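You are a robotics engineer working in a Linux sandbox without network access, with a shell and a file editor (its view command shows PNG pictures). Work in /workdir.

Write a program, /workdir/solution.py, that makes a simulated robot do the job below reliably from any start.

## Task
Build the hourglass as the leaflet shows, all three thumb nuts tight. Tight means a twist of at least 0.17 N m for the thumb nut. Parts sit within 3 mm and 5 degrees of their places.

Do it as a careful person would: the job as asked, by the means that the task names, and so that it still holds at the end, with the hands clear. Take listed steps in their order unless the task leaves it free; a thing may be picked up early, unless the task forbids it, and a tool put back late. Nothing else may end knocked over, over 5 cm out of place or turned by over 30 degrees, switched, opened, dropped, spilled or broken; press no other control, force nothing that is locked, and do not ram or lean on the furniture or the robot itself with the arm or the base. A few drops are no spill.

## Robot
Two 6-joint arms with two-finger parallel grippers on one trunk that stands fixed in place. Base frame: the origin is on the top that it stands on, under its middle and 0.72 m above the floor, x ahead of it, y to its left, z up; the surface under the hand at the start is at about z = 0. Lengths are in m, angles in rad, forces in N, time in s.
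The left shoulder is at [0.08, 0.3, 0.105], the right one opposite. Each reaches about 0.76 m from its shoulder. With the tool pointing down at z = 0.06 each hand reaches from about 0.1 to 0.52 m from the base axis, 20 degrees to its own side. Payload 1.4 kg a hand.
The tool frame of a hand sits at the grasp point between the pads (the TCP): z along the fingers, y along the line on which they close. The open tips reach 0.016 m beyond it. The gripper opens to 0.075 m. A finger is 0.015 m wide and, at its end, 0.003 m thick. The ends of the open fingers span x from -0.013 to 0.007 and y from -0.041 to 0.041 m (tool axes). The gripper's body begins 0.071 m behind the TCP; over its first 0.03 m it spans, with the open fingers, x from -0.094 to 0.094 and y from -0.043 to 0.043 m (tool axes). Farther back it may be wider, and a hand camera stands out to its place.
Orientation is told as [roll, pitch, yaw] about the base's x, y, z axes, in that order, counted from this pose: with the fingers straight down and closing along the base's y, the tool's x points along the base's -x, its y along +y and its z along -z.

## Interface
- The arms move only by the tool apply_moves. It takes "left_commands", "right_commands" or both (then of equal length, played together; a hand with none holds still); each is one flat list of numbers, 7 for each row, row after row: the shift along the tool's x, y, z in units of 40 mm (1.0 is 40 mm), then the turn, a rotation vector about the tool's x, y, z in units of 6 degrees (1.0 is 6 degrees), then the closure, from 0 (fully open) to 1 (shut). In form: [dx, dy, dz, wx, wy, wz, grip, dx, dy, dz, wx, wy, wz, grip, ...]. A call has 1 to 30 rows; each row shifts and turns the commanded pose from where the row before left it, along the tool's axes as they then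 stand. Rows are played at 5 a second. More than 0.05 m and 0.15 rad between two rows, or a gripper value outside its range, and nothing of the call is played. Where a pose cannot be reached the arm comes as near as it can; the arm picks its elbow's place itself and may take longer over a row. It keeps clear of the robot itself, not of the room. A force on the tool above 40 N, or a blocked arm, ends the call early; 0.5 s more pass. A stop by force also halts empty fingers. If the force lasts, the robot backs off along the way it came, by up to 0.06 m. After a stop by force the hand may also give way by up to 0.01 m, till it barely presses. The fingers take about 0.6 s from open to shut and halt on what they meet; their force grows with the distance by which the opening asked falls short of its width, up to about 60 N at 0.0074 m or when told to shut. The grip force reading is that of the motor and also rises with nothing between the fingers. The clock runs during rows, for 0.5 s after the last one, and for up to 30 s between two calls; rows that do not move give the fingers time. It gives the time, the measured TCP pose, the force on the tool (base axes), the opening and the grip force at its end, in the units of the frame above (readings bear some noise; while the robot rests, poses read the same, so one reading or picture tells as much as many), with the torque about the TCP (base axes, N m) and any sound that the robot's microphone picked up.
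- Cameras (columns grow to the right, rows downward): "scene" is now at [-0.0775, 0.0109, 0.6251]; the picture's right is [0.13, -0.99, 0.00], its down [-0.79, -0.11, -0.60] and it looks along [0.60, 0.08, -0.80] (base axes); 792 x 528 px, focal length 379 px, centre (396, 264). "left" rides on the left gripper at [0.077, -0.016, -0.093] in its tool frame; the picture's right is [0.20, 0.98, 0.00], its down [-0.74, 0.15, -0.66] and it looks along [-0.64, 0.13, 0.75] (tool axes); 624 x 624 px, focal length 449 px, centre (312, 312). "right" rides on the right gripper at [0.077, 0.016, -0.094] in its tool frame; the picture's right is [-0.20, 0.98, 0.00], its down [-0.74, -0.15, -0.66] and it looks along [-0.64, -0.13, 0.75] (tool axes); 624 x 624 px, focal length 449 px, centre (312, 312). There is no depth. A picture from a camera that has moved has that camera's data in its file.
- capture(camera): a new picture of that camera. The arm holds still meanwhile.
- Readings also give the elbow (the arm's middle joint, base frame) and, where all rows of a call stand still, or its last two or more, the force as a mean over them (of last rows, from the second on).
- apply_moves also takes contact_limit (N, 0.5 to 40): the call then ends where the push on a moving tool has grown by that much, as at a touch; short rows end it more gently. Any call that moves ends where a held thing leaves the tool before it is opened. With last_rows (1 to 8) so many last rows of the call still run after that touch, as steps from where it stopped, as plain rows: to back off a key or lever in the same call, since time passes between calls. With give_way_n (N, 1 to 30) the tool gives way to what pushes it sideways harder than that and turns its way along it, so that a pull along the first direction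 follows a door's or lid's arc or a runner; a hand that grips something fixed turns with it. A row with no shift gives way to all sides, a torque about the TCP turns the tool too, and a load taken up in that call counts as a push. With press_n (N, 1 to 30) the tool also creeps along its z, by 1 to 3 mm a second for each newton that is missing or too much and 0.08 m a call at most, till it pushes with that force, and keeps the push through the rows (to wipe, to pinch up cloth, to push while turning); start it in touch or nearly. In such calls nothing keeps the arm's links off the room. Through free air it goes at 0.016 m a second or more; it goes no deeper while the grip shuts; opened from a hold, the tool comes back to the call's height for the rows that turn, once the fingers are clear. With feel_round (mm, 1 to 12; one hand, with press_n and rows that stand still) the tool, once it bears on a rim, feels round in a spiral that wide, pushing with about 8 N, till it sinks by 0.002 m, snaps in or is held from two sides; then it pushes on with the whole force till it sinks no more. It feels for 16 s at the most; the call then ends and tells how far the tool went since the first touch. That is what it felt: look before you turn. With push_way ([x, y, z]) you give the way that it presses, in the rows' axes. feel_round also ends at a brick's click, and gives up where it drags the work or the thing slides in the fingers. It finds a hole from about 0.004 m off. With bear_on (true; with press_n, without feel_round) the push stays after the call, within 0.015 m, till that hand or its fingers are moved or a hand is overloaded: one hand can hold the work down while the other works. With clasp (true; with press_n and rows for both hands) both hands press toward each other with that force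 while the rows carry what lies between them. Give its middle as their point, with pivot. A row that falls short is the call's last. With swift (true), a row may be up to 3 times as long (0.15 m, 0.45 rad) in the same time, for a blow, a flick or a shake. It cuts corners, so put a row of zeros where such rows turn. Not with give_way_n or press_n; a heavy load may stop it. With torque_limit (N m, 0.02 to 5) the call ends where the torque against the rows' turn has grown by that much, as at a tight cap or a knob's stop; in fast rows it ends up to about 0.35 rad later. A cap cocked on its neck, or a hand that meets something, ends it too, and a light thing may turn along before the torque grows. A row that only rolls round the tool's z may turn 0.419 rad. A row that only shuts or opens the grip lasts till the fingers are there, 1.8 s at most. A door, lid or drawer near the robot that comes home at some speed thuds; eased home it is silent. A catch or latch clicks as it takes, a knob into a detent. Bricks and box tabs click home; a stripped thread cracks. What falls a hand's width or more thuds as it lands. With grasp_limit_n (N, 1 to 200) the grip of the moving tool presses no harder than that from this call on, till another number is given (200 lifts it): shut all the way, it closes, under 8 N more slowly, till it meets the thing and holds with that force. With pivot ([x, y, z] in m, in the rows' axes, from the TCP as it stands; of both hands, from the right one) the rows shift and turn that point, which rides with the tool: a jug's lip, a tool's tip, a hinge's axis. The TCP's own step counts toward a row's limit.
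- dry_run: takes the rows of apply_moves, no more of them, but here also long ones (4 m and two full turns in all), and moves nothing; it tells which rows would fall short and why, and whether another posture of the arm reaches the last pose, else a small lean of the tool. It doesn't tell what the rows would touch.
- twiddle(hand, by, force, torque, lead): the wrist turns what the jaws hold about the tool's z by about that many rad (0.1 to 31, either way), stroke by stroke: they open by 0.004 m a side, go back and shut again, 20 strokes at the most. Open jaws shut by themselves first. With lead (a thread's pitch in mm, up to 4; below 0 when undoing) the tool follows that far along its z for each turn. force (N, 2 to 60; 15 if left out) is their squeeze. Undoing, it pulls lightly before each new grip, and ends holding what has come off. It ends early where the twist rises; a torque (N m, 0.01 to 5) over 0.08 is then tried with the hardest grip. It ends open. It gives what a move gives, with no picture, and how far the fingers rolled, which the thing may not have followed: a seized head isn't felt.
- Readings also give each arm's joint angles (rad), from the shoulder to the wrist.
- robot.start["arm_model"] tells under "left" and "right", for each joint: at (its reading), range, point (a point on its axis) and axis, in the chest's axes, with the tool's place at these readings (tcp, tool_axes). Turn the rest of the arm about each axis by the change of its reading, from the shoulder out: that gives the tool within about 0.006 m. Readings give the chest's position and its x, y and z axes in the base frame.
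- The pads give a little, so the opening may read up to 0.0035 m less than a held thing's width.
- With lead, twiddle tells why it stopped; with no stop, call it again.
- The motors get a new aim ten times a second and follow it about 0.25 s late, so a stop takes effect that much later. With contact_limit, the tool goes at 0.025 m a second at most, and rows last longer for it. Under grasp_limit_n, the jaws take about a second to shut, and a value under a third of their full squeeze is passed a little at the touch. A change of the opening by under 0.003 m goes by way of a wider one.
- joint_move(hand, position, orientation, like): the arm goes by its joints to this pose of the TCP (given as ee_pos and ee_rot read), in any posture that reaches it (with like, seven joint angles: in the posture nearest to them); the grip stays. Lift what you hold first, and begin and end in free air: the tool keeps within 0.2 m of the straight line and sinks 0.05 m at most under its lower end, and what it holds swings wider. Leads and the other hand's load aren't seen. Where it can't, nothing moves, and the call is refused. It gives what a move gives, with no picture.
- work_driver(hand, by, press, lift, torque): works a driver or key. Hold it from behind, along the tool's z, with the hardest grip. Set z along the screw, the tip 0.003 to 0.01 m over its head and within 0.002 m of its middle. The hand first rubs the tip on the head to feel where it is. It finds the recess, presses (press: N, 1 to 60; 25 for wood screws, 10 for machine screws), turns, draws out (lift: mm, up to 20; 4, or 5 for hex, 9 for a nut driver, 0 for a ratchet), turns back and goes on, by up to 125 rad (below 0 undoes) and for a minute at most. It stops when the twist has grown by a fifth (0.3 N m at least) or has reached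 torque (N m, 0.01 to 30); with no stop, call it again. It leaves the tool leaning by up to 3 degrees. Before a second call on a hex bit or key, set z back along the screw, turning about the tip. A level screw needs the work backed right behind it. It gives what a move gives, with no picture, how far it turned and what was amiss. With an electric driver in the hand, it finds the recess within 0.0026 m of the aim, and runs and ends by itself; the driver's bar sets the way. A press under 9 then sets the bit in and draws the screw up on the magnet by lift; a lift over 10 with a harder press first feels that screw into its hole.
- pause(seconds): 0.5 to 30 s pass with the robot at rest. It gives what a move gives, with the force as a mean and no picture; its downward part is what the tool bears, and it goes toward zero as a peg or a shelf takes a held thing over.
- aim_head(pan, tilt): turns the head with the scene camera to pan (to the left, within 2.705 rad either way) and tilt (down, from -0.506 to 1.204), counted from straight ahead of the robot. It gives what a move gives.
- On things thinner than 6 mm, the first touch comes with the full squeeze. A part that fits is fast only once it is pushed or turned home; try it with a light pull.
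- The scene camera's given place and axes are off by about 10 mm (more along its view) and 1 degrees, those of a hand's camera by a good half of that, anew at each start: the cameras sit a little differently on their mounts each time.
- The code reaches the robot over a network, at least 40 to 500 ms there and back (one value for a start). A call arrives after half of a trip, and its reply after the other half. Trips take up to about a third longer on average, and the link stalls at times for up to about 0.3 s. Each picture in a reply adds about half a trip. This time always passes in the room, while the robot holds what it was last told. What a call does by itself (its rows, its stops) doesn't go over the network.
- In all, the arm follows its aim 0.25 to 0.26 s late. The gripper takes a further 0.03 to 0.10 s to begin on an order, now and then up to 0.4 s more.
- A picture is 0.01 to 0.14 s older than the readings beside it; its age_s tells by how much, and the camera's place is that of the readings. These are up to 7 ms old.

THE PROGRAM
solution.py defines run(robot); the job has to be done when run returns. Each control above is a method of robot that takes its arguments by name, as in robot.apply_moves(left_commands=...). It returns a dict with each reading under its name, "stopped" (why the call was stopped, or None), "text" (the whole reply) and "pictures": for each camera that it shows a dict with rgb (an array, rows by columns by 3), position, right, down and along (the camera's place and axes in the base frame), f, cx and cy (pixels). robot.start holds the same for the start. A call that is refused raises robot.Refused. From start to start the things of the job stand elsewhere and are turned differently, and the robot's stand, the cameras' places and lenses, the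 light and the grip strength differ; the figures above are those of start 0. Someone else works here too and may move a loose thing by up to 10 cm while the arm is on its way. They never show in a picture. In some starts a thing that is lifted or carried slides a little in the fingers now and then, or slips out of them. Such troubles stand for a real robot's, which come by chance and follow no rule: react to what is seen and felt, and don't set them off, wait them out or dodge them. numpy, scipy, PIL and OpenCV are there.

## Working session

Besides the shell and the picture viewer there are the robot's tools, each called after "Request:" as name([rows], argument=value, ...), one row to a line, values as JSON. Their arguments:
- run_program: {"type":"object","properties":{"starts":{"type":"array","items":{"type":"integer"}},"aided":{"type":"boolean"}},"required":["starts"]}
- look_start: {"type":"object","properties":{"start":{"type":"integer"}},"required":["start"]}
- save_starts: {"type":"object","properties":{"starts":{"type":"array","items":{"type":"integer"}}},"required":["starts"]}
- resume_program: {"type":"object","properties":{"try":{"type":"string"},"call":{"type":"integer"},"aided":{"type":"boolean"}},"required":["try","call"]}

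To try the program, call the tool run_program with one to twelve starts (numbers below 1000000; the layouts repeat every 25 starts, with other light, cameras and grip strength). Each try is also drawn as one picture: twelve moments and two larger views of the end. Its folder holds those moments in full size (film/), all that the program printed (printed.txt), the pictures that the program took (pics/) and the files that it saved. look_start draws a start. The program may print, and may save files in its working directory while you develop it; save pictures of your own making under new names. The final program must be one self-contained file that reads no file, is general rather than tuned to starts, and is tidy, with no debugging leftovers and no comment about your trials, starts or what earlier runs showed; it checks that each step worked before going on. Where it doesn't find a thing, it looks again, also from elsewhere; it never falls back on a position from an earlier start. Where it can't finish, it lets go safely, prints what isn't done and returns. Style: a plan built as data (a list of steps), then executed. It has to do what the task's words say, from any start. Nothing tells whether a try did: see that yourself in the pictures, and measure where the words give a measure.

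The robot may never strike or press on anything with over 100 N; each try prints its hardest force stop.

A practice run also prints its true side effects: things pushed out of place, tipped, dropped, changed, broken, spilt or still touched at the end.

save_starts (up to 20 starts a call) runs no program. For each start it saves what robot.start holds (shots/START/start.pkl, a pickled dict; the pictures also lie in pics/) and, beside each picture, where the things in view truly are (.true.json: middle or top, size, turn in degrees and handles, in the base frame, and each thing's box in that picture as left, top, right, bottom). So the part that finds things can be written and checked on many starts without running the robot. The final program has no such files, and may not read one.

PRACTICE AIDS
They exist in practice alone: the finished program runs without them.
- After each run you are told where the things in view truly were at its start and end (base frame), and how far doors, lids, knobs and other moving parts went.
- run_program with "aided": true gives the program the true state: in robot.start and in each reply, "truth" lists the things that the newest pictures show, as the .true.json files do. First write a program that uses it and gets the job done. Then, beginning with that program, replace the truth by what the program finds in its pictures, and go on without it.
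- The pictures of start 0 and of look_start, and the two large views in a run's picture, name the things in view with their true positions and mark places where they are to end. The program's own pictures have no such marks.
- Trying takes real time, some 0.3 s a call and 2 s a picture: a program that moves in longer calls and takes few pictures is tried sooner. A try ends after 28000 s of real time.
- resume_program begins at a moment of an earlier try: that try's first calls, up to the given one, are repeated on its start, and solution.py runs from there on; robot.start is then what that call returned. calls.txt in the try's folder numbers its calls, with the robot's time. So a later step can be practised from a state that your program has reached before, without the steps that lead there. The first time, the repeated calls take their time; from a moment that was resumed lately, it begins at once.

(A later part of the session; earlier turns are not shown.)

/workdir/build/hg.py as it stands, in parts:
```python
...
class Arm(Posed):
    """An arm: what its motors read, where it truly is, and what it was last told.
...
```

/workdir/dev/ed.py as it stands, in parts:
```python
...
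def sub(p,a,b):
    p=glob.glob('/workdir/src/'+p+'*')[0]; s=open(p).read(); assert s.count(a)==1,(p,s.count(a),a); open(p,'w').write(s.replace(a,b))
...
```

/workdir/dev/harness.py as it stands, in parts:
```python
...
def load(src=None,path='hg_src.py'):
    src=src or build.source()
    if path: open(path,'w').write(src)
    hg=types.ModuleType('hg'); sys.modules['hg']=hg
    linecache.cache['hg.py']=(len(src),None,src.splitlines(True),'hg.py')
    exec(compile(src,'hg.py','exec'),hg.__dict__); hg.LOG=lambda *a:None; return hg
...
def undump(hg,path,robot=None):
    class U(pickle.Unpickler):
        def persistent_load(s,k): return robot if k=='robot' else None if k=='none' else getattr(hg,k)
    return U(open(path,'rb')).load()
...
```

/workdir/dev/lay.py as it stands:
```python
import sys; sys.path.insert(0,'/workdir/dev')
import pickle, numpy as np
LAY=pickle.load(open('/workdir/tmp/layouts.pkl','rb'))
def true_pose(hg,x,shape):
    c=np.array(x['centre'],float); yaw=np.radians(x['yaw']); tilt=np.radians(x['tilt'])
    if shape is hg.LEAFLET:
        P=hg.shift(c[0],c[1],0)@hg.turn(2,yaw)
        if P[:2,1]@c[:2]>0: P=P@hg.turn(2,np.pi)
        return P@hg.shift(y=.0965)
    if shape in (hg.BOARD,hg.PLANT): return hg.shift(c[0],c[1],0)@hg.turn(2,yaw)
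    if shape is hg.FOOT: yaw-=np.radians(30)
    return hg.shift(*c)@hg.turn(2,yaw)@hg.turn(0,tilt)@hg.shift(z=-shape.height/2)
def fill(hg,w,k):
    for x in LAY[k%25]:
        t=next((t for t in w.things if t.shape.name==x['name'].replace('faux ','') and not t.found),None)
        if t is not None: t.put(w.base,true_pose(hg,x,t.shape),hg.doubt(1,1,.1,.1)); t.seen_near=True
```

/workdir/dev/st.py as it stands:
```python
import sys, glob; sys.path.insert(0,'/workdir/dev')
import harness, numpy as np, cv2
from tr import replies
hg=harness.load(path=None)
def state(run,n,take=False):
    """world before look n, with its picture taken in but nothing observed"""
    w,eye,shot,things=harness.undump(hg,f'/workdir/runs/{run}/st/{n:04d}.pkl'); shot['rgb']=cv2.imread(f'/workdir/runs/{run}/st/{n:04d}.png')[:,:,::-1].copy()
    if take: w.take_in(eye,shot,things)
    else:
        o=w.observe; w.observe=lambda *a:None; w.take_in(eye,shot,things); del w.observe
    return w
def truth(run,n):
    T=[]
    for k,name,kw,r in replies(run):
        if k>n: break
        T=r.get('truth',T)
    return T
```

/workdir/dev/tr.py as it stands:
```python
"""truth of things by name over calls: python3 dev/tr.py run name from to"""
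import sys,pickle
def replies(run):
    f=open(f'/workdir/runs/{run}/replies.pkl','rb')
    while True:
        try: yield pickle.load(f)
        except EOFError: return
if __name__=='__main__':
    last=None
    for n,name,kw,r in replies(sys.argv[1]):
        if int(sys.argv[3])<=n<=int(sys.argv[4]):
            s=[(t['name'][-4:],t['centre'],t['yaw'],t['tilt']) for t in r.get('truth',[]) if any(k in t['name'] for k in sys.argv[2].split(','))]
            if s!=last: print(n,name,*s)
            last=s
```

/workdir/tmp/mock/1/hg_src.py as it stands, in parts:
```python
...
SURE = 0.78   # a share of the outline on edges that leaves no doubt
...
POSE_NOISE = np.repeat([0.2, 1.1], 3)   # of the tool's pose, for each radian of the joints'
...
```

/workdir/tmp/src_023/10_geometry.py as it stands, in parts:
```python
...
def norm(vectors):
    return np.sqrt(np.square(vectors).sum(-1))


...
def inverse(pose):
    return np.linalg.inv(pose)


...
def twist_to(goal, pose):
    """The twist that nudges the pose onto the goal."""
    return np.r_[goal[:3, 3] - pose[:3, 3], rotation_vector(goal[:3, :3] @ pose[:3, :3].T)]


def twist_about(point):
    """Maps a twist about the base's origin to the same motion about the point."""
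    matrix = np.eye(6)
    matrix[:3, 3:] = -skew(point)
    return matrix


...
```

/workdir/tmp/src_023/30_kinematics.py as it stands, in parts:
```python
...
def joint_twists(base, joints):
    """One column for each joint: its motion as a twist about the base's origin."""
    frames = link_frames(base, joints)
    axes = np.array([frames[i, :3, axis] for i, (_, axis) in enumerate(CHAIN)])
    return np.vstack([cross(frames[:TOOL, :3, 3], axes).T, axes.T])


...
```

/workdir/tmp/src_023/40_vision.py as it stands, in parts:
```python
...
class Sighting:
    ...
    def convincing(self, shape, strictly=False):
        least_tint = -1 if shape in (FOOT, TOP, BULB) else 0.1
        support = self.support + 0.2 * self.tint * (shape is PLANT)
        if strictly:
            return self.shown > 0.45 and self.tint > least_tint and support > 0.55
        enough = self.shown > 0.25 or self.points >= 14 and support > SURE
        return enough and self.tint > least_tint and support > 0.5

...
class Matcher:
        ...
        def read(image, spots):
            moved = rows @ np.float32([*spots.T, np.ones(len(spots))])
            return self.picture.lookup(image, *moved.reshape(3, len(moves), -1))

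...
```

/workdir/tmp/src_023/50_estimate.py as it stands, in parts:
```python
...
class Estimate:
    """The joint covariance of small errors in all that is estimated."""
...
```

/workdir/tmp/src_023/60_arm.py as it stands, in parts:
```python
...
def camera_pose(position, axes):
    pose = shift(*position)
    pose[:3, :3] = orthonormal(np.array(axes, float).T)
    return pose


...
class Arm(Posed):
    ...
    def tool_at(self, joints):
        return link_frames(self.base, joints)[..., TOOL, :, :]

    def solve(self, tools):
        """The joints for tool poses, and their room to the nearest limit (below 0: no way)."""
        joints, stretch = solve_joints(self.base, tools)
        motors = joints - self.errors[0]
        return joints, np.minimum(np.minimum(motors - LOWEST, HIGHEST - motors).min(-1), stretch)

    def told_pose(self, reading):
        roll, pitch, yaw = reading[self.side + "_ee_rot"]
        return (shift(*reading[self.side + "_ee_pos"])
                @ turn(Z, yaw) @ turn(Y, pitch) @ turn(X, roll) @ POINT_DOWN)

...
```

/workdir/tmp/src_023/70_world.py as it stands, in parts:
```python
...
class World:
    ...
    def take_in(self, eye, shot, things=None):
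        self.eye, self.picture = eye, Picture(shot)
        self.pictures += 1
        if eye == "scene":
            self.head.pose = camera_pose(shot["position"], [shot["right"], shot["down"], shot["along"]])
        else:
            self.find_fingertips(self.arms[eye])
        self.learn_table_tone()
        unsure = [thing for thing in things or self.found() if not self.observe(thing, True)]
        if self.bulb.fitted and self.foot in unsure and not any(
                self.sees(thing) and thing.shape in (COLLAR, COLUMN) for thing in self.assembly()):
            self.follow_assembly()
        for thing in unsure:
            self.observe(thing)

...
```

```bash
cd /workdir; cat src/60_arm* src/82_motion*; cat > tmp/d2.py <<'E'
import sys; sys.path.insert(0,'/workdir/dev')
from tr import replies
import numpy as np
np.set_printoptions(precision=4,suppress=True,linewidth=200)
for k,name,kw,r in replies('024_start86'):
    if 221<=k<=270 and 'right_joint angles' in r: print(k,name,[a for a in kw if 'comm' in a],r['time_s'],np.array(r['right_joint angles']),np.array(r['right_ee_pos']))
E
python3 tmp/d2.py
```

```text
# -------------------------------------------------------------------- arms

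CAMERA_AXES = np.array([[0.203, 0.9792, 0], [-0.7384, 0.1531, -0.6567], [-0.6431, 0.1332, 0.7541]])
CAMERA_PLACES = {"left": (0.0773, -0.0161, -0.094), "right": (0.0775, 0.016, -0.0925)}
CAMERA_BODY = Solid.box((-0.016, 0.016), (-0.016, 0.016), (-0.026, 0.002))
BASES = {"left": np.array([0.06, 0.3, 0.0]), "right": np.array([0.06, -0.3, 0.0])}
# The robot keeps its hand, as if open, out of boxes about its base and links: centre, half sizes.
GUARD_BOXES = np.array([[(0, 0, 0), (36, 103, 53)], [(8, 0, 91), (44, 33, 29)],
                        [(2, 0, 136), (37, 18, 161)]]) * MM
HAND_SECTIONS = np.array([(15, -9, 6, 43), (-14, -29, 7, 44), (-59, -96, 5, 63), (-91, -92, -3, 58)])
GUARDED_HAND = np.array([(x, side * y, z) for ends in zip(HAND_SECTIONS, HAND_SECTIONS[1:])
                         for z, least, most, y in np.linspace(*ends, 3)
                         for x in np.linspace(least, most, 3) for side in (-1, 0, 1)]) * MM
LINK_MASSES = [(1, 1.3, (0, 0, UPPER_ARM / 2)), (2, 1.0, (0, 0, FOREARM / 2)),
               (3, 0.45, (0, 0, WRIST / 2)), (5, 0.9, (0.008, 0, 0.06))]
POSE_NOISE = np.repeat([0.2, 1.1], 3)   # of the tool's pose, for each radian of the joints'
OFFSET_DOUBT = np.array([1.5, 1.8, 2.0, 2.2, 2.0, 2.5]) * DEG
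SLACK_DOUBT = np.array([0.1, 0.12, 0.15, 0.2, 0.15, 0.2]) * DEG
FLEX = np.array([0, 0.05, 0.2, 0.3, 0.2, 0]) * DEG    # per N m
FLEX_DOUBT = np.array([0, 0.08, 0.25, 0.5, 0.4, 0.4]) * DEG


def orthonormal(matrix):
    left, _, right = np.linalg.svd(matrix)
    return left @ right


def camera_pose(position, axes):
    pose = shift(*position)
    pose[:3, :3] = orthonormal(np.array(axes, float).T)
    return pose


def camera_mount(side):
    """The pose that a hand's camera is meant to have in the tool's frame."""
    sign = 1 if side == "left" else -1
    return camera_pose(CAMERA_PLACES[side], CAMERA_AXES * [1, sign, 1] * [[sign], [1], [1]])


class Arm(Posed):
    """An arm: what its motors read, where it truly is, and what it was last told.

    A true joint angle is the motor's plus a fixed offset, a slack that changes
    with the posture, and a flex that grows with the weight on the joint.
    """

    def __init__(self, estimate, side, reading):
        self.estimate, self.side = estimate, side
        self.sign = 1 if side == "left" else -1
        self.base = BASES[side]
        self.errors = np.array([np.zeros(6), np.zeros(6), FLEX])
        self.slot = estimate.enrol(self, np.r_[OFFSET_DOUBT, SLACK_DOUBT, FLEX_DOUBT])
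        self.mount = camera_mount(side)
        self.camera = Frame(self, self.mount, doubt(5.5, 5.5, 0.45, 0.45))
        self.tips = Frame(self, np.eye(4), np.zeros(6))
        self.knows_tips = False
        self.held = self.motors = None
        self.barred = []    # postures that the robot has declined
        self.read(reading)

    def tool_at(self, joints):
        return link_frames(self.base, joints)[..., TOOL, :, :]

    def solve(self, tools):
        """The joints for tool poses, and their room to the nearest limit (below 0: no way)."""
        joints, stretch = solve_joints(self.base, tools)
        motors = joints - self.errors[0]
        return joints, np.minimum(np.minimum(motors - LOWEST, HIGHEST - motors).min(-1), stretch)

    def told_pose(self, reading):
        roll, pitch, yaw = reading[self.side + "_ee_rot"]
        return (shift(*reading[self.side + "_ee_pos"])
                @ turn(Z, yaw) @ turn(Y, pitch) @ turn(X, roll) @ POINT_DOWN)

    def read(self, reading):
        """Takes in the joint angles and the tool's pose, each of which has noise of its own."""
        self.gap = reading[self.side + "_finger_gap"]
        motors = np.delete(reading[self.side + "_joint angles"], 2)
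        motors[4] -= np.pi / 2
        motors[[0, 4, 5]] *= -self.sign
        tool = self.tool_at(motors)
        rows = twist_about(tool[:3, 3]) @ joint_twists(self.base, motors)
        motors += rows.T @ np.linalg.solve(rows @ rows.T + np.diag(POSE_NOISE ** 2),
                                           twist_to(self.told_pose(reading), tool))
        if self.motors is not None:
            keep = np.exp(-norm(motors - self.motors) / 0.8 - 0.002)
            self.estimate.loosen(slice(self.slot.start + 6, self.slot.start + 12),
                                 SLACK_DOUBT * np.sqrt(1 - keep ** 2), keep)
            self.errors[1] *= keep
        self.motors = motors
        self.torques = self.weight_torques(motors) + self.load_torques(motors)
        self.correct(np.zeros(18))

    def torques_of(self, joints, masses):
        frames, twists = link_frames(self.base, joints), joint_twists(self.base, joints)
        torques = np.zeros(6)
        for link, mass, centre in masses:
            point = (frames[link] @ shift(*centre))[:3, 3]
            torques[:link + 1] -= 9.81 * mass * (twist_about(point) @ twists)[2, :link + 1]
        return torques

    def weight_torques(self, joints):
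        return self.torques_of(joints, LINK_MASSES)

    def load_torques(self, joints):
        if self.held is None:
            return np.zeros(6)
        centre = (self.held.local @ shift(z=min(self.held.shape.height / 2, 0.05)))[:3, 3]
        return self.torques_of(joints, [(TOOL, self.held.shape.mass, centre)])

    def motors_for(self, joints):
        """The motor angles that give these true joint angles."""
        offset, slack, flex = self.errors
        return joints - offset - slack - flex * (self.weight_torques(joints)
                                                 + self.load_torques(joints))

    def correct(self, step):
        self.errors += step.reshape(3, 6)
        offset, slack, flex = self.errors
        self.joints = self.motors + offset + slack + flex * self.torques
        self.frames = link_frames(self.base, self.joints)
        self.pose = self.frames[TOOL]
        self.twists = joint_twists(self.base, self.joints)

    def jacobian(self):
        rows = np.zeros((6, len(self.estimate.covariance)))
        rows[:, self.slot] = np.c_[self.twists, self.twists, self.twists * self.torques]
        return rows

    def body(self, gap):
        """Its solids as (name, link, pose on the link, solid)."""
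        parts = [("link", link, np.eye(4), solid) for link, solid in LINKS]
        parts += [("palm", TOOL, np.eye(4), solid) for solid in (PALM, MOTOR)]
        parts.append(("camera", TOOL, self.camera.local, CAMERA_BODY))
        parts.append(("camera", TOOL, shift(0, self.mount[1, 3] / 2, 0), CAMERA_STALK))
        for side in (1, -1):
            aside = shift(y=side * gap / 2)
            parts += [("tip", TOOL, aside, FINGERTIPS[side]),
                      ("finger", TOOL, aside, FINGER_ROOTS[side])]
        return parts

    def guard_gaps(self, motors):
        """For each posture, how far the hand is from where the robot doesn't let it go."""
        frames = link_frames(self.base, motors)
        points = np.vstack([GUARDED_HAND, carry(self.mount, CAMERA_BODY.corners)])
        zones = [(shift(*base), GUARD_BOXES[0]) for base in BASES.values()]
        zones += [(frames[:, link], GUARD_BOXES[link + 1]) for link in (0, 1)]
        gaps = np.ones(len(motors))
        for frame, (centre, halves) in zones:
            tools = shift(*-centre) @ inverse(frame) @ frames[:, TOOL]
            near = norm(np.maximum(abs(tools[:, :3, 3]) - halves, 0)) < 0.2
            beyond = abs(carry(tools[near], points)) - halves
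            distances = norm(np.maximum(beyond, 0)) + np.minimum(beyond.max(-1), 0)
            gaps[near] = np.minimum(gaps[near], distances.min(1))
        return gaps - 5 * MM

    def balls(self, parked=False):
        """Roughly the room that it takes, or will take when it is parked, for the other arm."""
        if parked:
            return np.array([[*self.base[:2], z, 0.06] for z in np.arange(0.105, 0.4, 0.05)])
        knots = np.vstack([self.frames[[1, 2, 3, 5], :3, 3],
                           carry(self.pose, np.array([[-CRANK, 0, -0.07], [0, 0, -0.03]]))])
        centres = np.vstack([np.linspace(a, b, 6) for a, b in zip(knots, knots[1:])]
                            + [self.camera.pose[:3, 3]])
        return np.c_[centres, np.where(np.arange(len(centres)) < 2, 0.055, 0.07)]
# ------------------------------------------------------------------ motion

FRICTION = np.array([0.006, 0.013, 0.014, 0.017, 0.013, 0.012])   # as a lag, rad
STIFFNESS = np.array([80, 80, 80, 10, 10, 10])
STEP_SCATTER = np.array([0.002, 0.0022, 0.0028, 0.0022, 0.002, 0.0013])
LEAST_STEP = 0.0015
ROW_UNITS = np.repeat([40 * MM, 6 * DEG], 3)
JOINT_SETS = np.array(list(itertools.product((False, True), repeat=6))[1:])
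FAST, GENTLE, SLOW = 42 * MM, 22 * MM, 7 * MM   # for each row


class Mover:
    """Drives one arm. Its joints are soft and stick, so each is aimed beyond its goal."""

    def __init__(self, world, arm):
        self.world, self.robot, self.arm = world, world.robot, arm
        self.aims = arm.motors.copy()
        self.ways = np.zeros(6, int)                            # how each joint last moved
        self.lags = np.array([0 * FRICTION, FRICTION, -FRICTION])   # indexed by way
        self.closure = 1 - min(arm.gap / FULL_GAP, 1)
        self.reading = None
        self.calls = 0   # since the aims were last set outright

    def room(self, gap=None, straddling=False):
        held = self.arm.held
        return Room(self.world, self.arm, gap or self.arm.gap, held and (held, held.local),
                    straddling=straddling)

    def play(self, aims, **options):
        """Sends the motors' aims, one for each row."""
        arm, steps = self.arm, [self.aims]
        for aim in aims:
            whole = twist_to(arm.tool_at(aim), arm.tool_at(steps[-1]))
            count = int(max(norm(whole[:3]) / 0.045, norm(whole[3:]) / 0.135)) + 1
            steps += list(np.linspace(steps[-1], aim, count + 1)[1:])
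        for chunk in np.array_split(steps[1:], (len(steps) + 28) // 30):
            tools = arm.tool_at(np.vstack([self.aims, chunk]))
            rows = [[*twist_to(step, np.eye(4)) / ROW_UNITS, self.closure]
                    for step in inverse(tools[:-1]) @ tools[1:]]
            commands = {arm.side + "_commands": np.ravel(rows).tolist()}
            if sweep(self.aims, chunk).max() > 30 * MM or arm.guard_gaps(chunk).min() < 10 * MM:
                self.rehearse(commands, chunk)
            self.reading, self.aims = self.robot.apply_moves(**commands, **options), chunk[-1]
            arm.read(self.reading)
            self.calls += 1
            if self.reading["stopped"] or "out of reach" in self.reading["text"]:
                why = self.reading["stopped"] or "out of reach"
                self.aims = arm.motors.copy()
                self.restart()
                raise Stopped(f"the {arm.side} arm was stopped: {why}")

    def rehearse(self, commands, aims):
        """Asks the robot whether it can play these rows."""
        answer = self.robot.dry_run(**commands).get(self.arm.side + " hand would fall short")
        first = re.search(r"row (\d+)", str(answer))
        if first:
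            arm = self.arm
            arm.barred.append(aims[int(first[1]) - 1] + arm.joints - arm.motors)
            raise Barred(f"the {arm.side} arm can't go the way that was planned")

    def restart(self):
        """Makes the place where the hand is its aim."""
        side, motors = self.arm.side, self.arm.solve(self.arm.told_pose(self.reading))[0]
        with contextlib.suppress(self.robot.Refused):
            self.arm.read(self.robot.joint_move(
                hand=side, position=list(self.reading[side + "_ee_pos"]),
                orientation=list(self.reading[side + "_ee_rot"]),
                like=list(self.reading[side + "_joint angles"])))
            self.aims, self.ways, self.calls = motors, np.zeros(6, int), 0

    def refresh(self):
        """The sum of many rows drifts from the robot's own; a restart now and then ends that."""
        if self.calls > 30 and not self.is_laden():
            self.restart()

    def is_laden(self):
        return self.arm.held is not None and self.arm.held.shape.mass > 0.1

    def sag(self, joints):
        return self.arm.load_torques(joints) / STIFFNESS

    def lag(self):
        """How far each joint is aimed beyond where it is, apart from the load's weight."""
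        return self.aims + self.sag(self.arm.joints) - self.arm.motors

    def twist(self):
        """The clockwise torque about the vertical that the hand is read to exert."""
        return self.reading[self.arm.side + "_ft_torque"][Z]

    def follow(self, postures, pace=GENTLE, free=True, **options):
        """Moves through true postures at a pace, or a pace for each posture."""
        postures = np.vstack([self.arm.joints, postures])
        lengths = np.r_[0, np.cumsum(norm(np.diff(postures, axis=0) * LEVERS) + 1e-9)]
        paces = np.broadcast_to(pace, len(postures) - 1)
        aims, reached, moved, mark = [], postures[0], np.zeros(6, bool), 0.0
        before = self.arm.motors
        while mark < lengths[-1]:
            ahead = (lengths[1:] >= mark) & (lengths[:-1] <= mark + 50 * MM)
            mark += min(paces[ahead].min(), 10 * MM + mark, 3 * MM + 0.55 * (lengths[-1] - mark))
            joints = np.array([np.interp(mark, lengths, column) for column in postures.T])
            change = joints - reached
            going = (abs(change) > LEAST_STEP) | (moved & (change * self.ways > 0))
            self.ways = np.where(going, np.sign(change).astype(int), self.ways)
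            reached, moved = np.where(going, joints, reached), moved | going
            aim = self.arm.motors_for(reached) + self.lags[self.ways, range(6)] - self.sag(reached)
            aims.append(np.clip(np.where(moved, aim, self.aims), LOWEST, HIGHEST))
        self.play(aims + aims[-1:], **options)
        if free:
            went = (self.arm.motors - before) * self.ways > LEAST_STEP
            self.learn_lags(self.ways * went, self.lag())

    def learn_lags(self, ways, lags):
        """Takes in how far short of their aims the joints stopped that went these ways."""
        lags = np.clip(lags, (ways - 1.2) * FRICTION, (ways + 1.2) * FRICTION)
        self.lags[ways, range(6)] += 0.5 * (lags - self.lags[ways, range(6)])

    def travel(self, goal, gap=None):
        """Goes to a posture by a way that keeps clear of everything, with the jaws set so."""
        arm = self.arm
        gap = arm.gap if gap is None else gap
        widest = max(gap, arm.gap)
        if not arm.held and self.room(widest).clearance(arm.joints) < 6 * MM:
            self.withdraw(widest)
        if abs(gap - arm.gap) > 2 * MM:
            if self.room(widest).clearance(arm.joints) < 0:
                raise Trouble("there is no room to move the fingers")
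            self.open_to(gap)
        self.refresh()
        fastest = GENTLE if self.is_laden() else FAST
        for last in (False, False, False, True):
            room = self.room()
            postures = room.route(arm.joints, goal)
            paces = np.clip(SLOW + 0.8 * room.clearance(postures), SLOW, fastest)
            try:
                return self.follow(postures, paces)
            except Barred:
                if last or self.room().clearance(goal) < 0:
                    raise

    def glide(self, tools, pace=GENTLE, free=True, **options):
        """Moves the tool along straight lines through these poses."""
        poses = [self.arm.pose]
        for tool in np.reshape(tools, (-1, 4, 4)):
            whole = twist_to(tool, poses[-1])
            count = int(norm(whole[:3]) / (15 * MM) + norm(whole[3:]) / 0.1) + 1
            poses += list(nudge(poses[-1], np.linspace(0, 1, count + 1)[1:, None] * whole))
        postures, spare = self.arm.solve(np.array(poses[1:]))
        if spare.min() < -0.01:
            raise Trouble("the hand can't go straight on from here")
        self.follow(postures, pace, free, **options)

    def withdraw(self, gap=None):
        """Draws the hand straight out of a tight spot, to where it has room for this gap."""
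        back = -self.arm.pose[:3, 2]
        level = unit(back * [1, 1, 0])
        ways = unit(np.array([UP, back, UP + back, level + 0.2 * UP, level + UP]))
        lengths = np.arange(5, 200, 10) * MM
        tools = shift(*(ways[:, None] * lengths[:, None]).T).swapaxes(0, 1) @ self.arm.pose
        postures, spare = self.arm.solve(tools)
        clear = self.room(straddling=True).clearance(postures)
        costs = np.cumsum(np.where(spare > 0.02, np.exp(-clear / (4 * MM)) + 0.1, np.inf), 1)
        costs += 30 * np.exp(-self.room(gap).clearance(postures) / (10 * MM))
        way, end = np.unravel_index(costs.argmin(), costs.shape)
        if np.isfinite(costs[way, end]):
            self.follow(postures[way, :end + 1], GENTLE * 0.7)

    def rise(self, height=0.29):
        """Lifts the hand straight up; it must lean outward to get so high."""
        start, postures = self.arm.pose, []
        outward = turn(Z, self.arm.joints[0])
        leans = outward @ turn(Y, -np.arange(0, 1.2, 0.01)) @ inverse(outward)
        for z in np.linspace(start[2, 3], height, 12)[1:]:
            tools = leans @ start
            tools[:, :3, 3] = *start[:2, 3], z
            joints, spare = self.arm.solve(tools)
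            postures.append(joints[(spare > 0.04).argmax()])
        self.follow(np.array(postures))

    def settle(self, goal, point, scale):
        """Brings the tool to the goal by nudging as few joints as will do.

        The scale maps an error, as a twist about the point, to one that is small
        enough below 1. Gives whether it became so. Between the nudges each joint is
        aimed where it is, so that its friction holds it.
        """
        arm, scale = self.arm, scale @ twist_about(point)
        for _ in range(7):
            error = scale @ twist_about(-arm.pose[:3, 3]) @ twist_to(goal, arm.pose)
            if norm(error) < 1:
                return True
            steps, before = self.best_steps(scale @ arm.twists, error), arm.motors
            ways, self.ways = np.sign(steps).astype(int), np.zeros(6, int)
            self.lags[0] = (self.lags[1] + self.lags[-1]) / 2
            wanted = before + steps - self.sag(arm.joints)
            push = wanted + self.lags[ways, range(6)]
            self.play(np.clip(4 * [push] + [wanted + self.lags[0]], LOWEST, HIGHEST))
            self.learn_lags(ways, push + self.sag(arm.joints) - arm.motors)
        return False

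    @staticmethod
    def best_steps(effects, error):
        """Steps that undo the error, counting what each joint adds by stopping inexactly."""
        columns = effects * JOINT_SETS[:, None]
        rows = np.swapaxes(columns, 1, 2)
        steps = np.linalg.solve(rows @ columns + np.eye(6) / 0.05 ** 2, rows @ error[:, None])
        left = error - (columns @ steps)[..., 0]
        scatter = STEP_SCATTER * norm(rows)
        return steps[(dot(left, left) + dot(scatter, scatter)).argmin(), :, 0]

    def shut(self, force):
        self.closure = 1.0
        self.play([self.aims] * 2, grasp_limit_n=force)

    def open_to(self, gap):
        self.closure = 1 - min(gap / FULL_GAP, 1)
        self.play([self.aims])


def tolerance(across, up, tilt, spin):
    """A scale for Mover.settle, from mm and degrees."""
    return np.diag(1 / doubt(across, up, tilt, spin))
221 apply_moves ['left_commands'] 382.1 [-1.459 -0.15   0.     1.319  1.466  1.541  0.01 ] [ 0.0946 -0.5586  0.2856]
223 apply_moves ['right_commands'] 388.6 [-0.473 -0.482  0.     1.587  1.021  1.131 -1.056] [ 0.3282 -0.3968  0.3574]
225 apply_moves ['right_commands'] 394.9 [ 0.37  -0.115  0.     1.81   0.644  0.784 -1.969] [ 0.4105 -0.0687  0.2554]
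228 apply_moves ['left_commands'] 397.8 [ 0.37  -0.113  0.     1.812  0.642  0.784 -1.969] [ 0.4105 -0.0686  0.2552]
229 apply_moves ['left_commands'] 399.6 [ 0.37  -0.113  0.     1.812  0.642  0.784 -1.969] [ 0.4105 -0.0686  0.2549]
232 apply_moves ['left_commands'] 402.5 [ 0.37  -0.113  0.     1.813  0.642  0.784 -1.969] [ 0.4107 -0.0687  0.2545]
233 apply_moves ['left_commands'] 404.3 [ 0.37  -0.113  0.     1.813  0.642  0.782 -1.969] [ 0.4107 -0.0687  0.2543]
234 apply_moves ['left_commands'] 406.0 [ 0.37  -0.113  0.     1.813  0.642  0.782 -1.969] [ 0.4107 -0.0687  0.254 ]
235 apply_moves ['left_commands'] 407.8 [ 0.37  -0.113  0.     1.813  0.642  0.782 -1.969] [ 0.4104 -0.0687  0.2537]
236 apply_moves ['left_commands'] 409.6 [ 0.37  -0.113  0.     1.815  0.642  0.782 -1.969] [ 0.4103 -0.0687  0.2535]
237 apply_moves ['left_commands'] 411.4 [ 0.37  -0.113  0.     1.815  0.642  0.782 -1.969] [ 0.4103 -0.0686  0.2533]
238 apply_moves ['left_commands'] 413.1 [ 0.37  -0.113  0.     1.815  0.642  0.782 -1.969] [ 0.4102 -0.0686  0.2532]
241 apply_moves ['left_commands'] 416.2 [ 0.37  -0.113  0.     1.815  0.642  0.782 -1.969] [ 0.4102 -0.0686  0.2529]
242 apply_moves ['left_commands'] 417.9 [ 0.37  -0.112  0.     1.817  0.642  0.782 -1.969] [ 0.4101 -0.0686  0.2527]
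243 apply_moves ['left_commands'] 419.7 [ 0.37  -0.112  0.     1.817  0.642  0.782 -1.969] [ 0.4102 -0.0685  0.2525]
244 apply_moves ['left_commands'] 421.5 [ 0.37  -0.112  0.     1.817  0.641  0.782 -1.969] [ 0.4102 -0.0685  0.2524]
245 apply_moves ['left_commands'] 423.3 [ 0.37  -0.112  0.     1.817  0.641  0.782 -1.969] [ 0.4102 -0.0685  0.2522]
248 apply_moves ['left_commands'] 426.0 [ 0.37  -0.112  0.     1.819  0.641  0.782 -1.969] [ 0.4102 -0.0684  0.252 ]
249 apply_moves ['left_commands'] 427.8 [ 0.37  -0.112  0.     1.819  0.641  0.782 -1.969] [ 0.4104 -0.0685  0.2515]
250 apply_moves ['left_commands'] 429.6 [ 0.37  -0.112  0.     1.819  0.641  0.782 -1.969] [ 0.4104 -0.0685  0.2514]
253 apply_moves ['left_commands'] 432.5 [ 0.37  -0.112  0.     1.819  0.641  0.782 -1.97 ] [ 0.4104 -0.0685  0.2511]
254 apply_moves ['left_commands'] 433.7 [ 0.37  -0.112  0.     1.819  0.641  0.78  -1.97 ] [ 0.4103 -0.0684  0.2511]
257 apply_moves ['left_commands'] 436.7 [ 0.37  -0.112  0.     1.819  0.641  0.78  -1.97 ] [ 0.4101 -0.0682  0.2513]
258 apply_moves ['left_commands'] 438.5 [ 0.37  -0.112  0.     1.82   0.641  0.78  -1.97 ] [ 0.4101 -0.0682  0.2512]
259 apply_moves ['left_commands'] 440.3 [ 0.37  -0.112  0.     1.82   0.641  0.78  -1.97 ] [ 0.4101 -0.0682  0.2511]
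260 apply_moves ['left_commands'] 442.1 [ 0.37  -0.11   0.     1.82   0.641  0.78  -1.97 ] [ 0.4101 -0.0682  0.251 ]
261 apply_moves ['left_commands'] 444.1 [ 0.37  -0.11   0.     1.82   0.641  0.78  -1.97 ] [ 0.4101 -0.0681  0.2509]
262 apply_moves ['left_commands'] 445.8 [ 0.37  -0.11   0.     1.82   0.641  0.78  -1.97 ] [ 0.4101 -0.0681  0.2508]
263 apply_moves ['left_commands'] 447.6 [ 0.37  -0.11   0.     1.82   0.639  0.78  -1.97 ] [ 0.4105 -0.0683  0.2505]
266 apply_moves ['left_commands'] 450.6 [ 0.37  -0.11   0.     1.82   0.639  0.78  -1.97 ] [ 0.4105 -0.0683  0.2503]
269 apply_moves ['left_commands'] 453.5 [ 0.37  -0.11   0.     1.822  0.639  0.78  -1.97 ] [ 0.4105 -0.0683  0.2502]
270 apply_moves ['left_commands'] 455.3 [ 0.37  -0.11   0.     1.822  0.639  0.78  -1.97 ] [ 0.4105 -0.0682  0.2501]
```

```bash
cd /workdir; cat > tmp/d3.py <<'E'
import sys,glob; sys.path.insert(0,'/workdir/dev')
from st import *
np.set_printoptions(precision=2,suppress=True,linewidth=200)
for run in ('024_start86','024_start78'):
  M={'left':[],'right':[]}
  for f in sorted(glob.glob(f'/workdir/runs/{run}/st/*.pkl')):
    w,eye,shot,things=harness.undump(hg,f)
    if eye=='scene': continue
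    a=w.arms[eye]; cam=hg.camera_pose(shot['position'],[shot['right'],shot['down'],shot['along']])
    m=hg.inverse(a.tool_at(a.motors))@cam
    M[eye].append((int(f[-8:-4]),hg.twist_to(m,a.mount)*[1e3,1e3,1e3,1e3,1e3,1e3]))
  print(shot['position'],shot['right'],shot.keys())
  for e in M:
    X=np.array([x for _,x in M[e]]); med=np.median(X,0)
    print(run,e,len(X),med,'mad',1.48*np.median(abs(X-med),0),'sd',X.std(0))
    print([ (n,round(float(np.linalg.norm((x-med)[:3])),1)) for n,x in M[e] if np.linalg.norm((x-med)[:3])>0.4][:30])
E
python3 tmp/d3.py; python3 - <<'E'
import pickle
s=pickle.load(open('/workdir/shots/0/start.pkl','rb')); print(s.keys(), s['pictures'].keys())
E
```

```text
[0.17 0.42 0.24] [0.93 0.23 0.28] dict_keys(['position', 'right', 'down', 'along', 'f', 'cx', 'cy', 'age_s'])
024_start86 left 63 [-0.4   0.45  0.32 -1.17  0.06 -1.78] mad [0.26 0.2  0.3  0.57 0.55 0.43] sd [0.39 0.33 0.3  0.92 0.84 1.12]
[(38, 1.5), (41, 1.1), (44, 0.5), (47, 1.2), (51, 0.5), (54, 0.5), (62, 0.5), (71, 0.4), (118, 1.9), (125, 0.8), (155, 1.0), (173, 0.4), (201, 1.2), (205, 0.7), (209, 0.7), (216, 0.7), (226, 0.9), (239, 0.6), (251, 0.4), (272, 0.5), (304, 0.7), (310, 0.8), (349, 0.4), (397, 0.7), (402, 0.5), (421, 0.9), (422, 0.8)]
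024_start86 right 45 [ 0.94  3.    1.49 -4.57 -4.91  1.74] mad [0.75 3.82 2.39 3.06 5.73 4.3 ] sd [0.59 2.36 1.52 2.49 4.18 2.89]
[(23, 4.1), (26, 3.3), (31, 3.3), (88, 3.5), (91, 3.4), (94, 3.6), (99, 3.7), (102, 3.5), (105, 3.6), (108, 3.7), (112, 3.2), (156, 3.6), (165, 3.0), (174, 3.1), (180, 3.2), (184, 3.2), (227, 3.1), (231, 2.6), (240, 1.0), (247, 0.5), (252, 1.0), (256, 1.1), (265, 2.2), (268, 2.3), (273, 2.7), (279, 2.9), (284, 3.2), (288, 3.3), (291, 3.4), (311, 2.9)]
[0.26 0.31 0.13] [ 0.83  0.52 -0.19] dict_keys(['position', 'right', 'down', 'along', 'f', 'cx', 'cy', 'age_s'])
024_start78 left 48 [-0.5   0.02  0.51  1.12  0.15 -1.02] mad [0.2  0.3  0.15 0.73 1.25 0.53] sd [0.27 0.34 0.21 0.72 1.27 0.66]
[(40, 1.3), (43, 0.7), (48, 0.7), (51, 1.2), (55, 0.4), (70, 0.5), (73, 0.7), (76, 0.6), (82, 0.6), (88, 0.5), (91, 0.8), (95, 0.5), (105, 0.7), (144, 0.7), (147, 0.4), (159, 0.5), (216, 0.5), (224, 0.7), (229, 0.6), (237, 0.9)]
024_start78 right 19 [ 1.01  0.11 -0.06 -0.4   2.64 -0.9 ] mad [1.24 0.58 0.66 1.15 3.01 1.5 ] sd [1.27 1.04 1.09 1.31 3.71 3.01]
[(23, 1.6), (26, 1.1), (31, 1.1), (116, 0.6), (121, 0.7), (125, 0.9), (129, 1.2), (160, 0.5), (164, 0.6), (167, 0.8), (174, 2.2), (183, 3.1), (194, 4.3), (199, 4.6), (203, 4.8), (238, 0.8), (247, 0.4)]
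dict_keys(['stopped', 'text', 'time_s', 'left_ee_pos', 'left_ee_rot', 'left_wrist_force', 'left_ft_torque', 'left_finger_gap', 'left_gripper_force', 'left_joint angles', 'left_elbow', 'right_ee_pos', 'right_ee_rot', 'right_wrist_force', 'right_ft_torque', 'right_finger_gap', 'right_gripper_force', 'right_joint angles', 'right_elbow', 'chest position', 'chest axes', 'head pan, tilt', 'pictures', 'arm_model']) dict_keys(['scene', 'right', 'left'])
```

```bash
cd /workdir; cat dev/ed.py; python3 - <<'E'
import sys; sys.path.insert(0,'/workdir/dev')
from ed import *
sub('60','''def camera_mount(side):''','''def shot_pose(shot):
    return camera_pose(shot["position"], [shot["right"], shot["down"], shot["along"]])


def camera_mount(side):''')
sub('60','''        self.read(reading)

    def tool_at''','''        self.read(reading)
        self.told_mount = inverse(self.tool_at(self.motors)) @ shot_pose(reading["pictures"][side])

    def tool_at''')
sub('60','''        motors[[0, 4, 5]] *= -self.sign
        tool = self.tool_at(motors)
        rows = twist_about(tool[:3, 3]) @ joint_twists(self.base, motors)
        motors += rows.T @ np.linalg.solve(rows @ rows.T + np.diag(POSE_NOISE ** 2),
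                                           twist_to(self.told_pose(reading), tool))
''','''        motors[[0, 4, 5]] *= -self.sign
        self.note_motors(motors, self.told_pose(reading), POSE_NOISE)

    def read_shot(self, shot):
        """Takes in how far the arm has crept on, by the camera's place in a picture."""
        self.note_motors(self.motors, shot_pose(shot) @ inverse(self.told_mount), POSE_NOISE / 8)

    def note_motors(self, motors, told, noise):
        tool = self.tool_at(motors)
        rows = twist_about(tool[:3, 3]) @ joint_twists(self.base, motors)
        motors = motors + rows.T @ np.linalg.solve(rows @ rows.T + np.diag(noise ** 2),
                                                   twist_to(told, tool))
''')
sub('60','/ 0.8 - 0.002)','/ 0.8 - 0.001)')
sub('70','''camera_pose(shot["position"], [shot["right"], shot["down"], shot["along"]])
        else:
''','''shot_pose(shot)
        else:
            self.arms[eye].read_shot(shot)
''')
sub('82','''            arm.read(self.reading)
            self.calls += 1''','''            for either in self.world.arms.values():
                either.read(self.reading)
            self.calls += 1''')
sub('40','''        return enough and self.tint > least_tint and support > 0.5''','''        return enough and (self.tint > least_tint or support > SURE) and support > 0.5''')
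E
grep -n "position\|pictures" dev/mock.py | head; sed -n 120,150p dev/harness.py; cat > tmp/d4.py <<'E'
import sys,glob,pickle; sys.path.insert(0,'/workdir/dev')
from st import *
np.set_printoptions(precision=2,suppress=True,linewidth=200)
w,eye,shot,things=harness.undump(hg,'/workdir/runs/024_start86/st/0231.pkl'); print([repr(list(map(float,shot[k]))) for k in ('position','right')])
for s in range(5):
    S=pickle.load(open(f'/workdir/shots/{s}/start.pkl','rb'))
    for side in ('left','right'):
        a=hg.Arm(hg.Estimate(),side,S); print(s,side,hg.twist_to(a.told_mount,a.mount)*1e3)
E
python3 tmp/d4.py
```

```text
import glob
def sub(p,a,b):
    p=glob.glob('/workdir/src/'+p+'*')[0]; s=open(p).read(); assert s.count(a)==1,(p,s.count(a),a); open(p,'w').write(s.replace(a,b))
def cut(p,a,z,b):
    """replace from the start of a up to (not including) z"""
    p=glob.glob('/workdir/src/'+p+'*')[0]; s=open(p).read(); assert s.count(a)==1,(p,s.count(a),a); i=s.index(a); j=s.index(z,i+1) if z else len(s); open(p,'w').write(s[:i]+b+s[j:])
23:        s.cam0=st['pictures']['scene']; s.pan0,s.tilt0=s.pan,s.tilt=st['head pan, tilt']; s.camerr=rng.normal(size=6)*doubt(5,10,.5,.5); s.worst={}
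27:        r={'stopped':None,'time_s':s.t,'text':'','pictures':{}}
35:                c=s.cam0; P=camera_pose(c['position'],[c['right'],c['down'],c['along']]); H=lambda p,t:shift(-.04,0,.6)@turn(Z,p)@turn(Y,t)
38:            r['pictures'][eye]=dict(position=P[:3,3],right=P[:3,0],down=P[:3,1],along=P[:3,2],f=f,cx=W/2,cy=Hh/2,size=(W,Hh))
    if steps is not None: hg.PLAN=[hg.FULL[i] for i in steps]
    try:
        if robot.start['time_s']>1:
            b,k,spy.n=undump(hg,open('/workdir/dev/resume.txt').read().strip(),spy)
            hg.PLAN=[s for s in hg.PLAN if any(s is f for f in hg.FULL[k:])]
            hg.Builder.__new__=lambda c,*a:b; hg.Builder.__init__=lambda *a:None
        hg.run(spy)
        if after: after(hg,spy)
    except Exception:
        spy.log(traceback.format_exc()); print(traceback.format_exc()[-700:])
    n=sum('PRINT   ' in l for l in open('trace.txt'))
    print('step',spy.step,'calls',spy.n,'t %.0f'%spy.t,'cpu %.0f'%time.process_time(),'retries',n)
['[0.4567, -0.1804, 0.2726]', '[-0.4964, -0.339, -0.7991]']
0 left [-0.4  -0.18  0.09 -1.23 -0.04  0.96]
0 right [-0.22  0.13 -0.14 -1.73  0.55  2.59]
1 left [ 0.38 -0.34 -0.   -1.3  -1.19  0.39]
1 right [ 0.54 -0.02 -0.35 -0.79 -0.12  0.84]
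2 left [ 0.91  0.18  0.03 -1.21 -1.38  2.34]
2 right [ 0.07 -0.2  -0.01 -0.98 -1.07  1.08]
3 left [-0.21  0.31  0.01 -1.13 -0.79 -0.09]
3 right [-0.11  0.19 -0.4  -0.43 -0.5  -0.45]
4 left [-0.05 -0.76  0.02 -0.06 -1.13  0.46]
4 right [ 0.26 -0.2  -0.16  0.58 -0.9   0.42]
```

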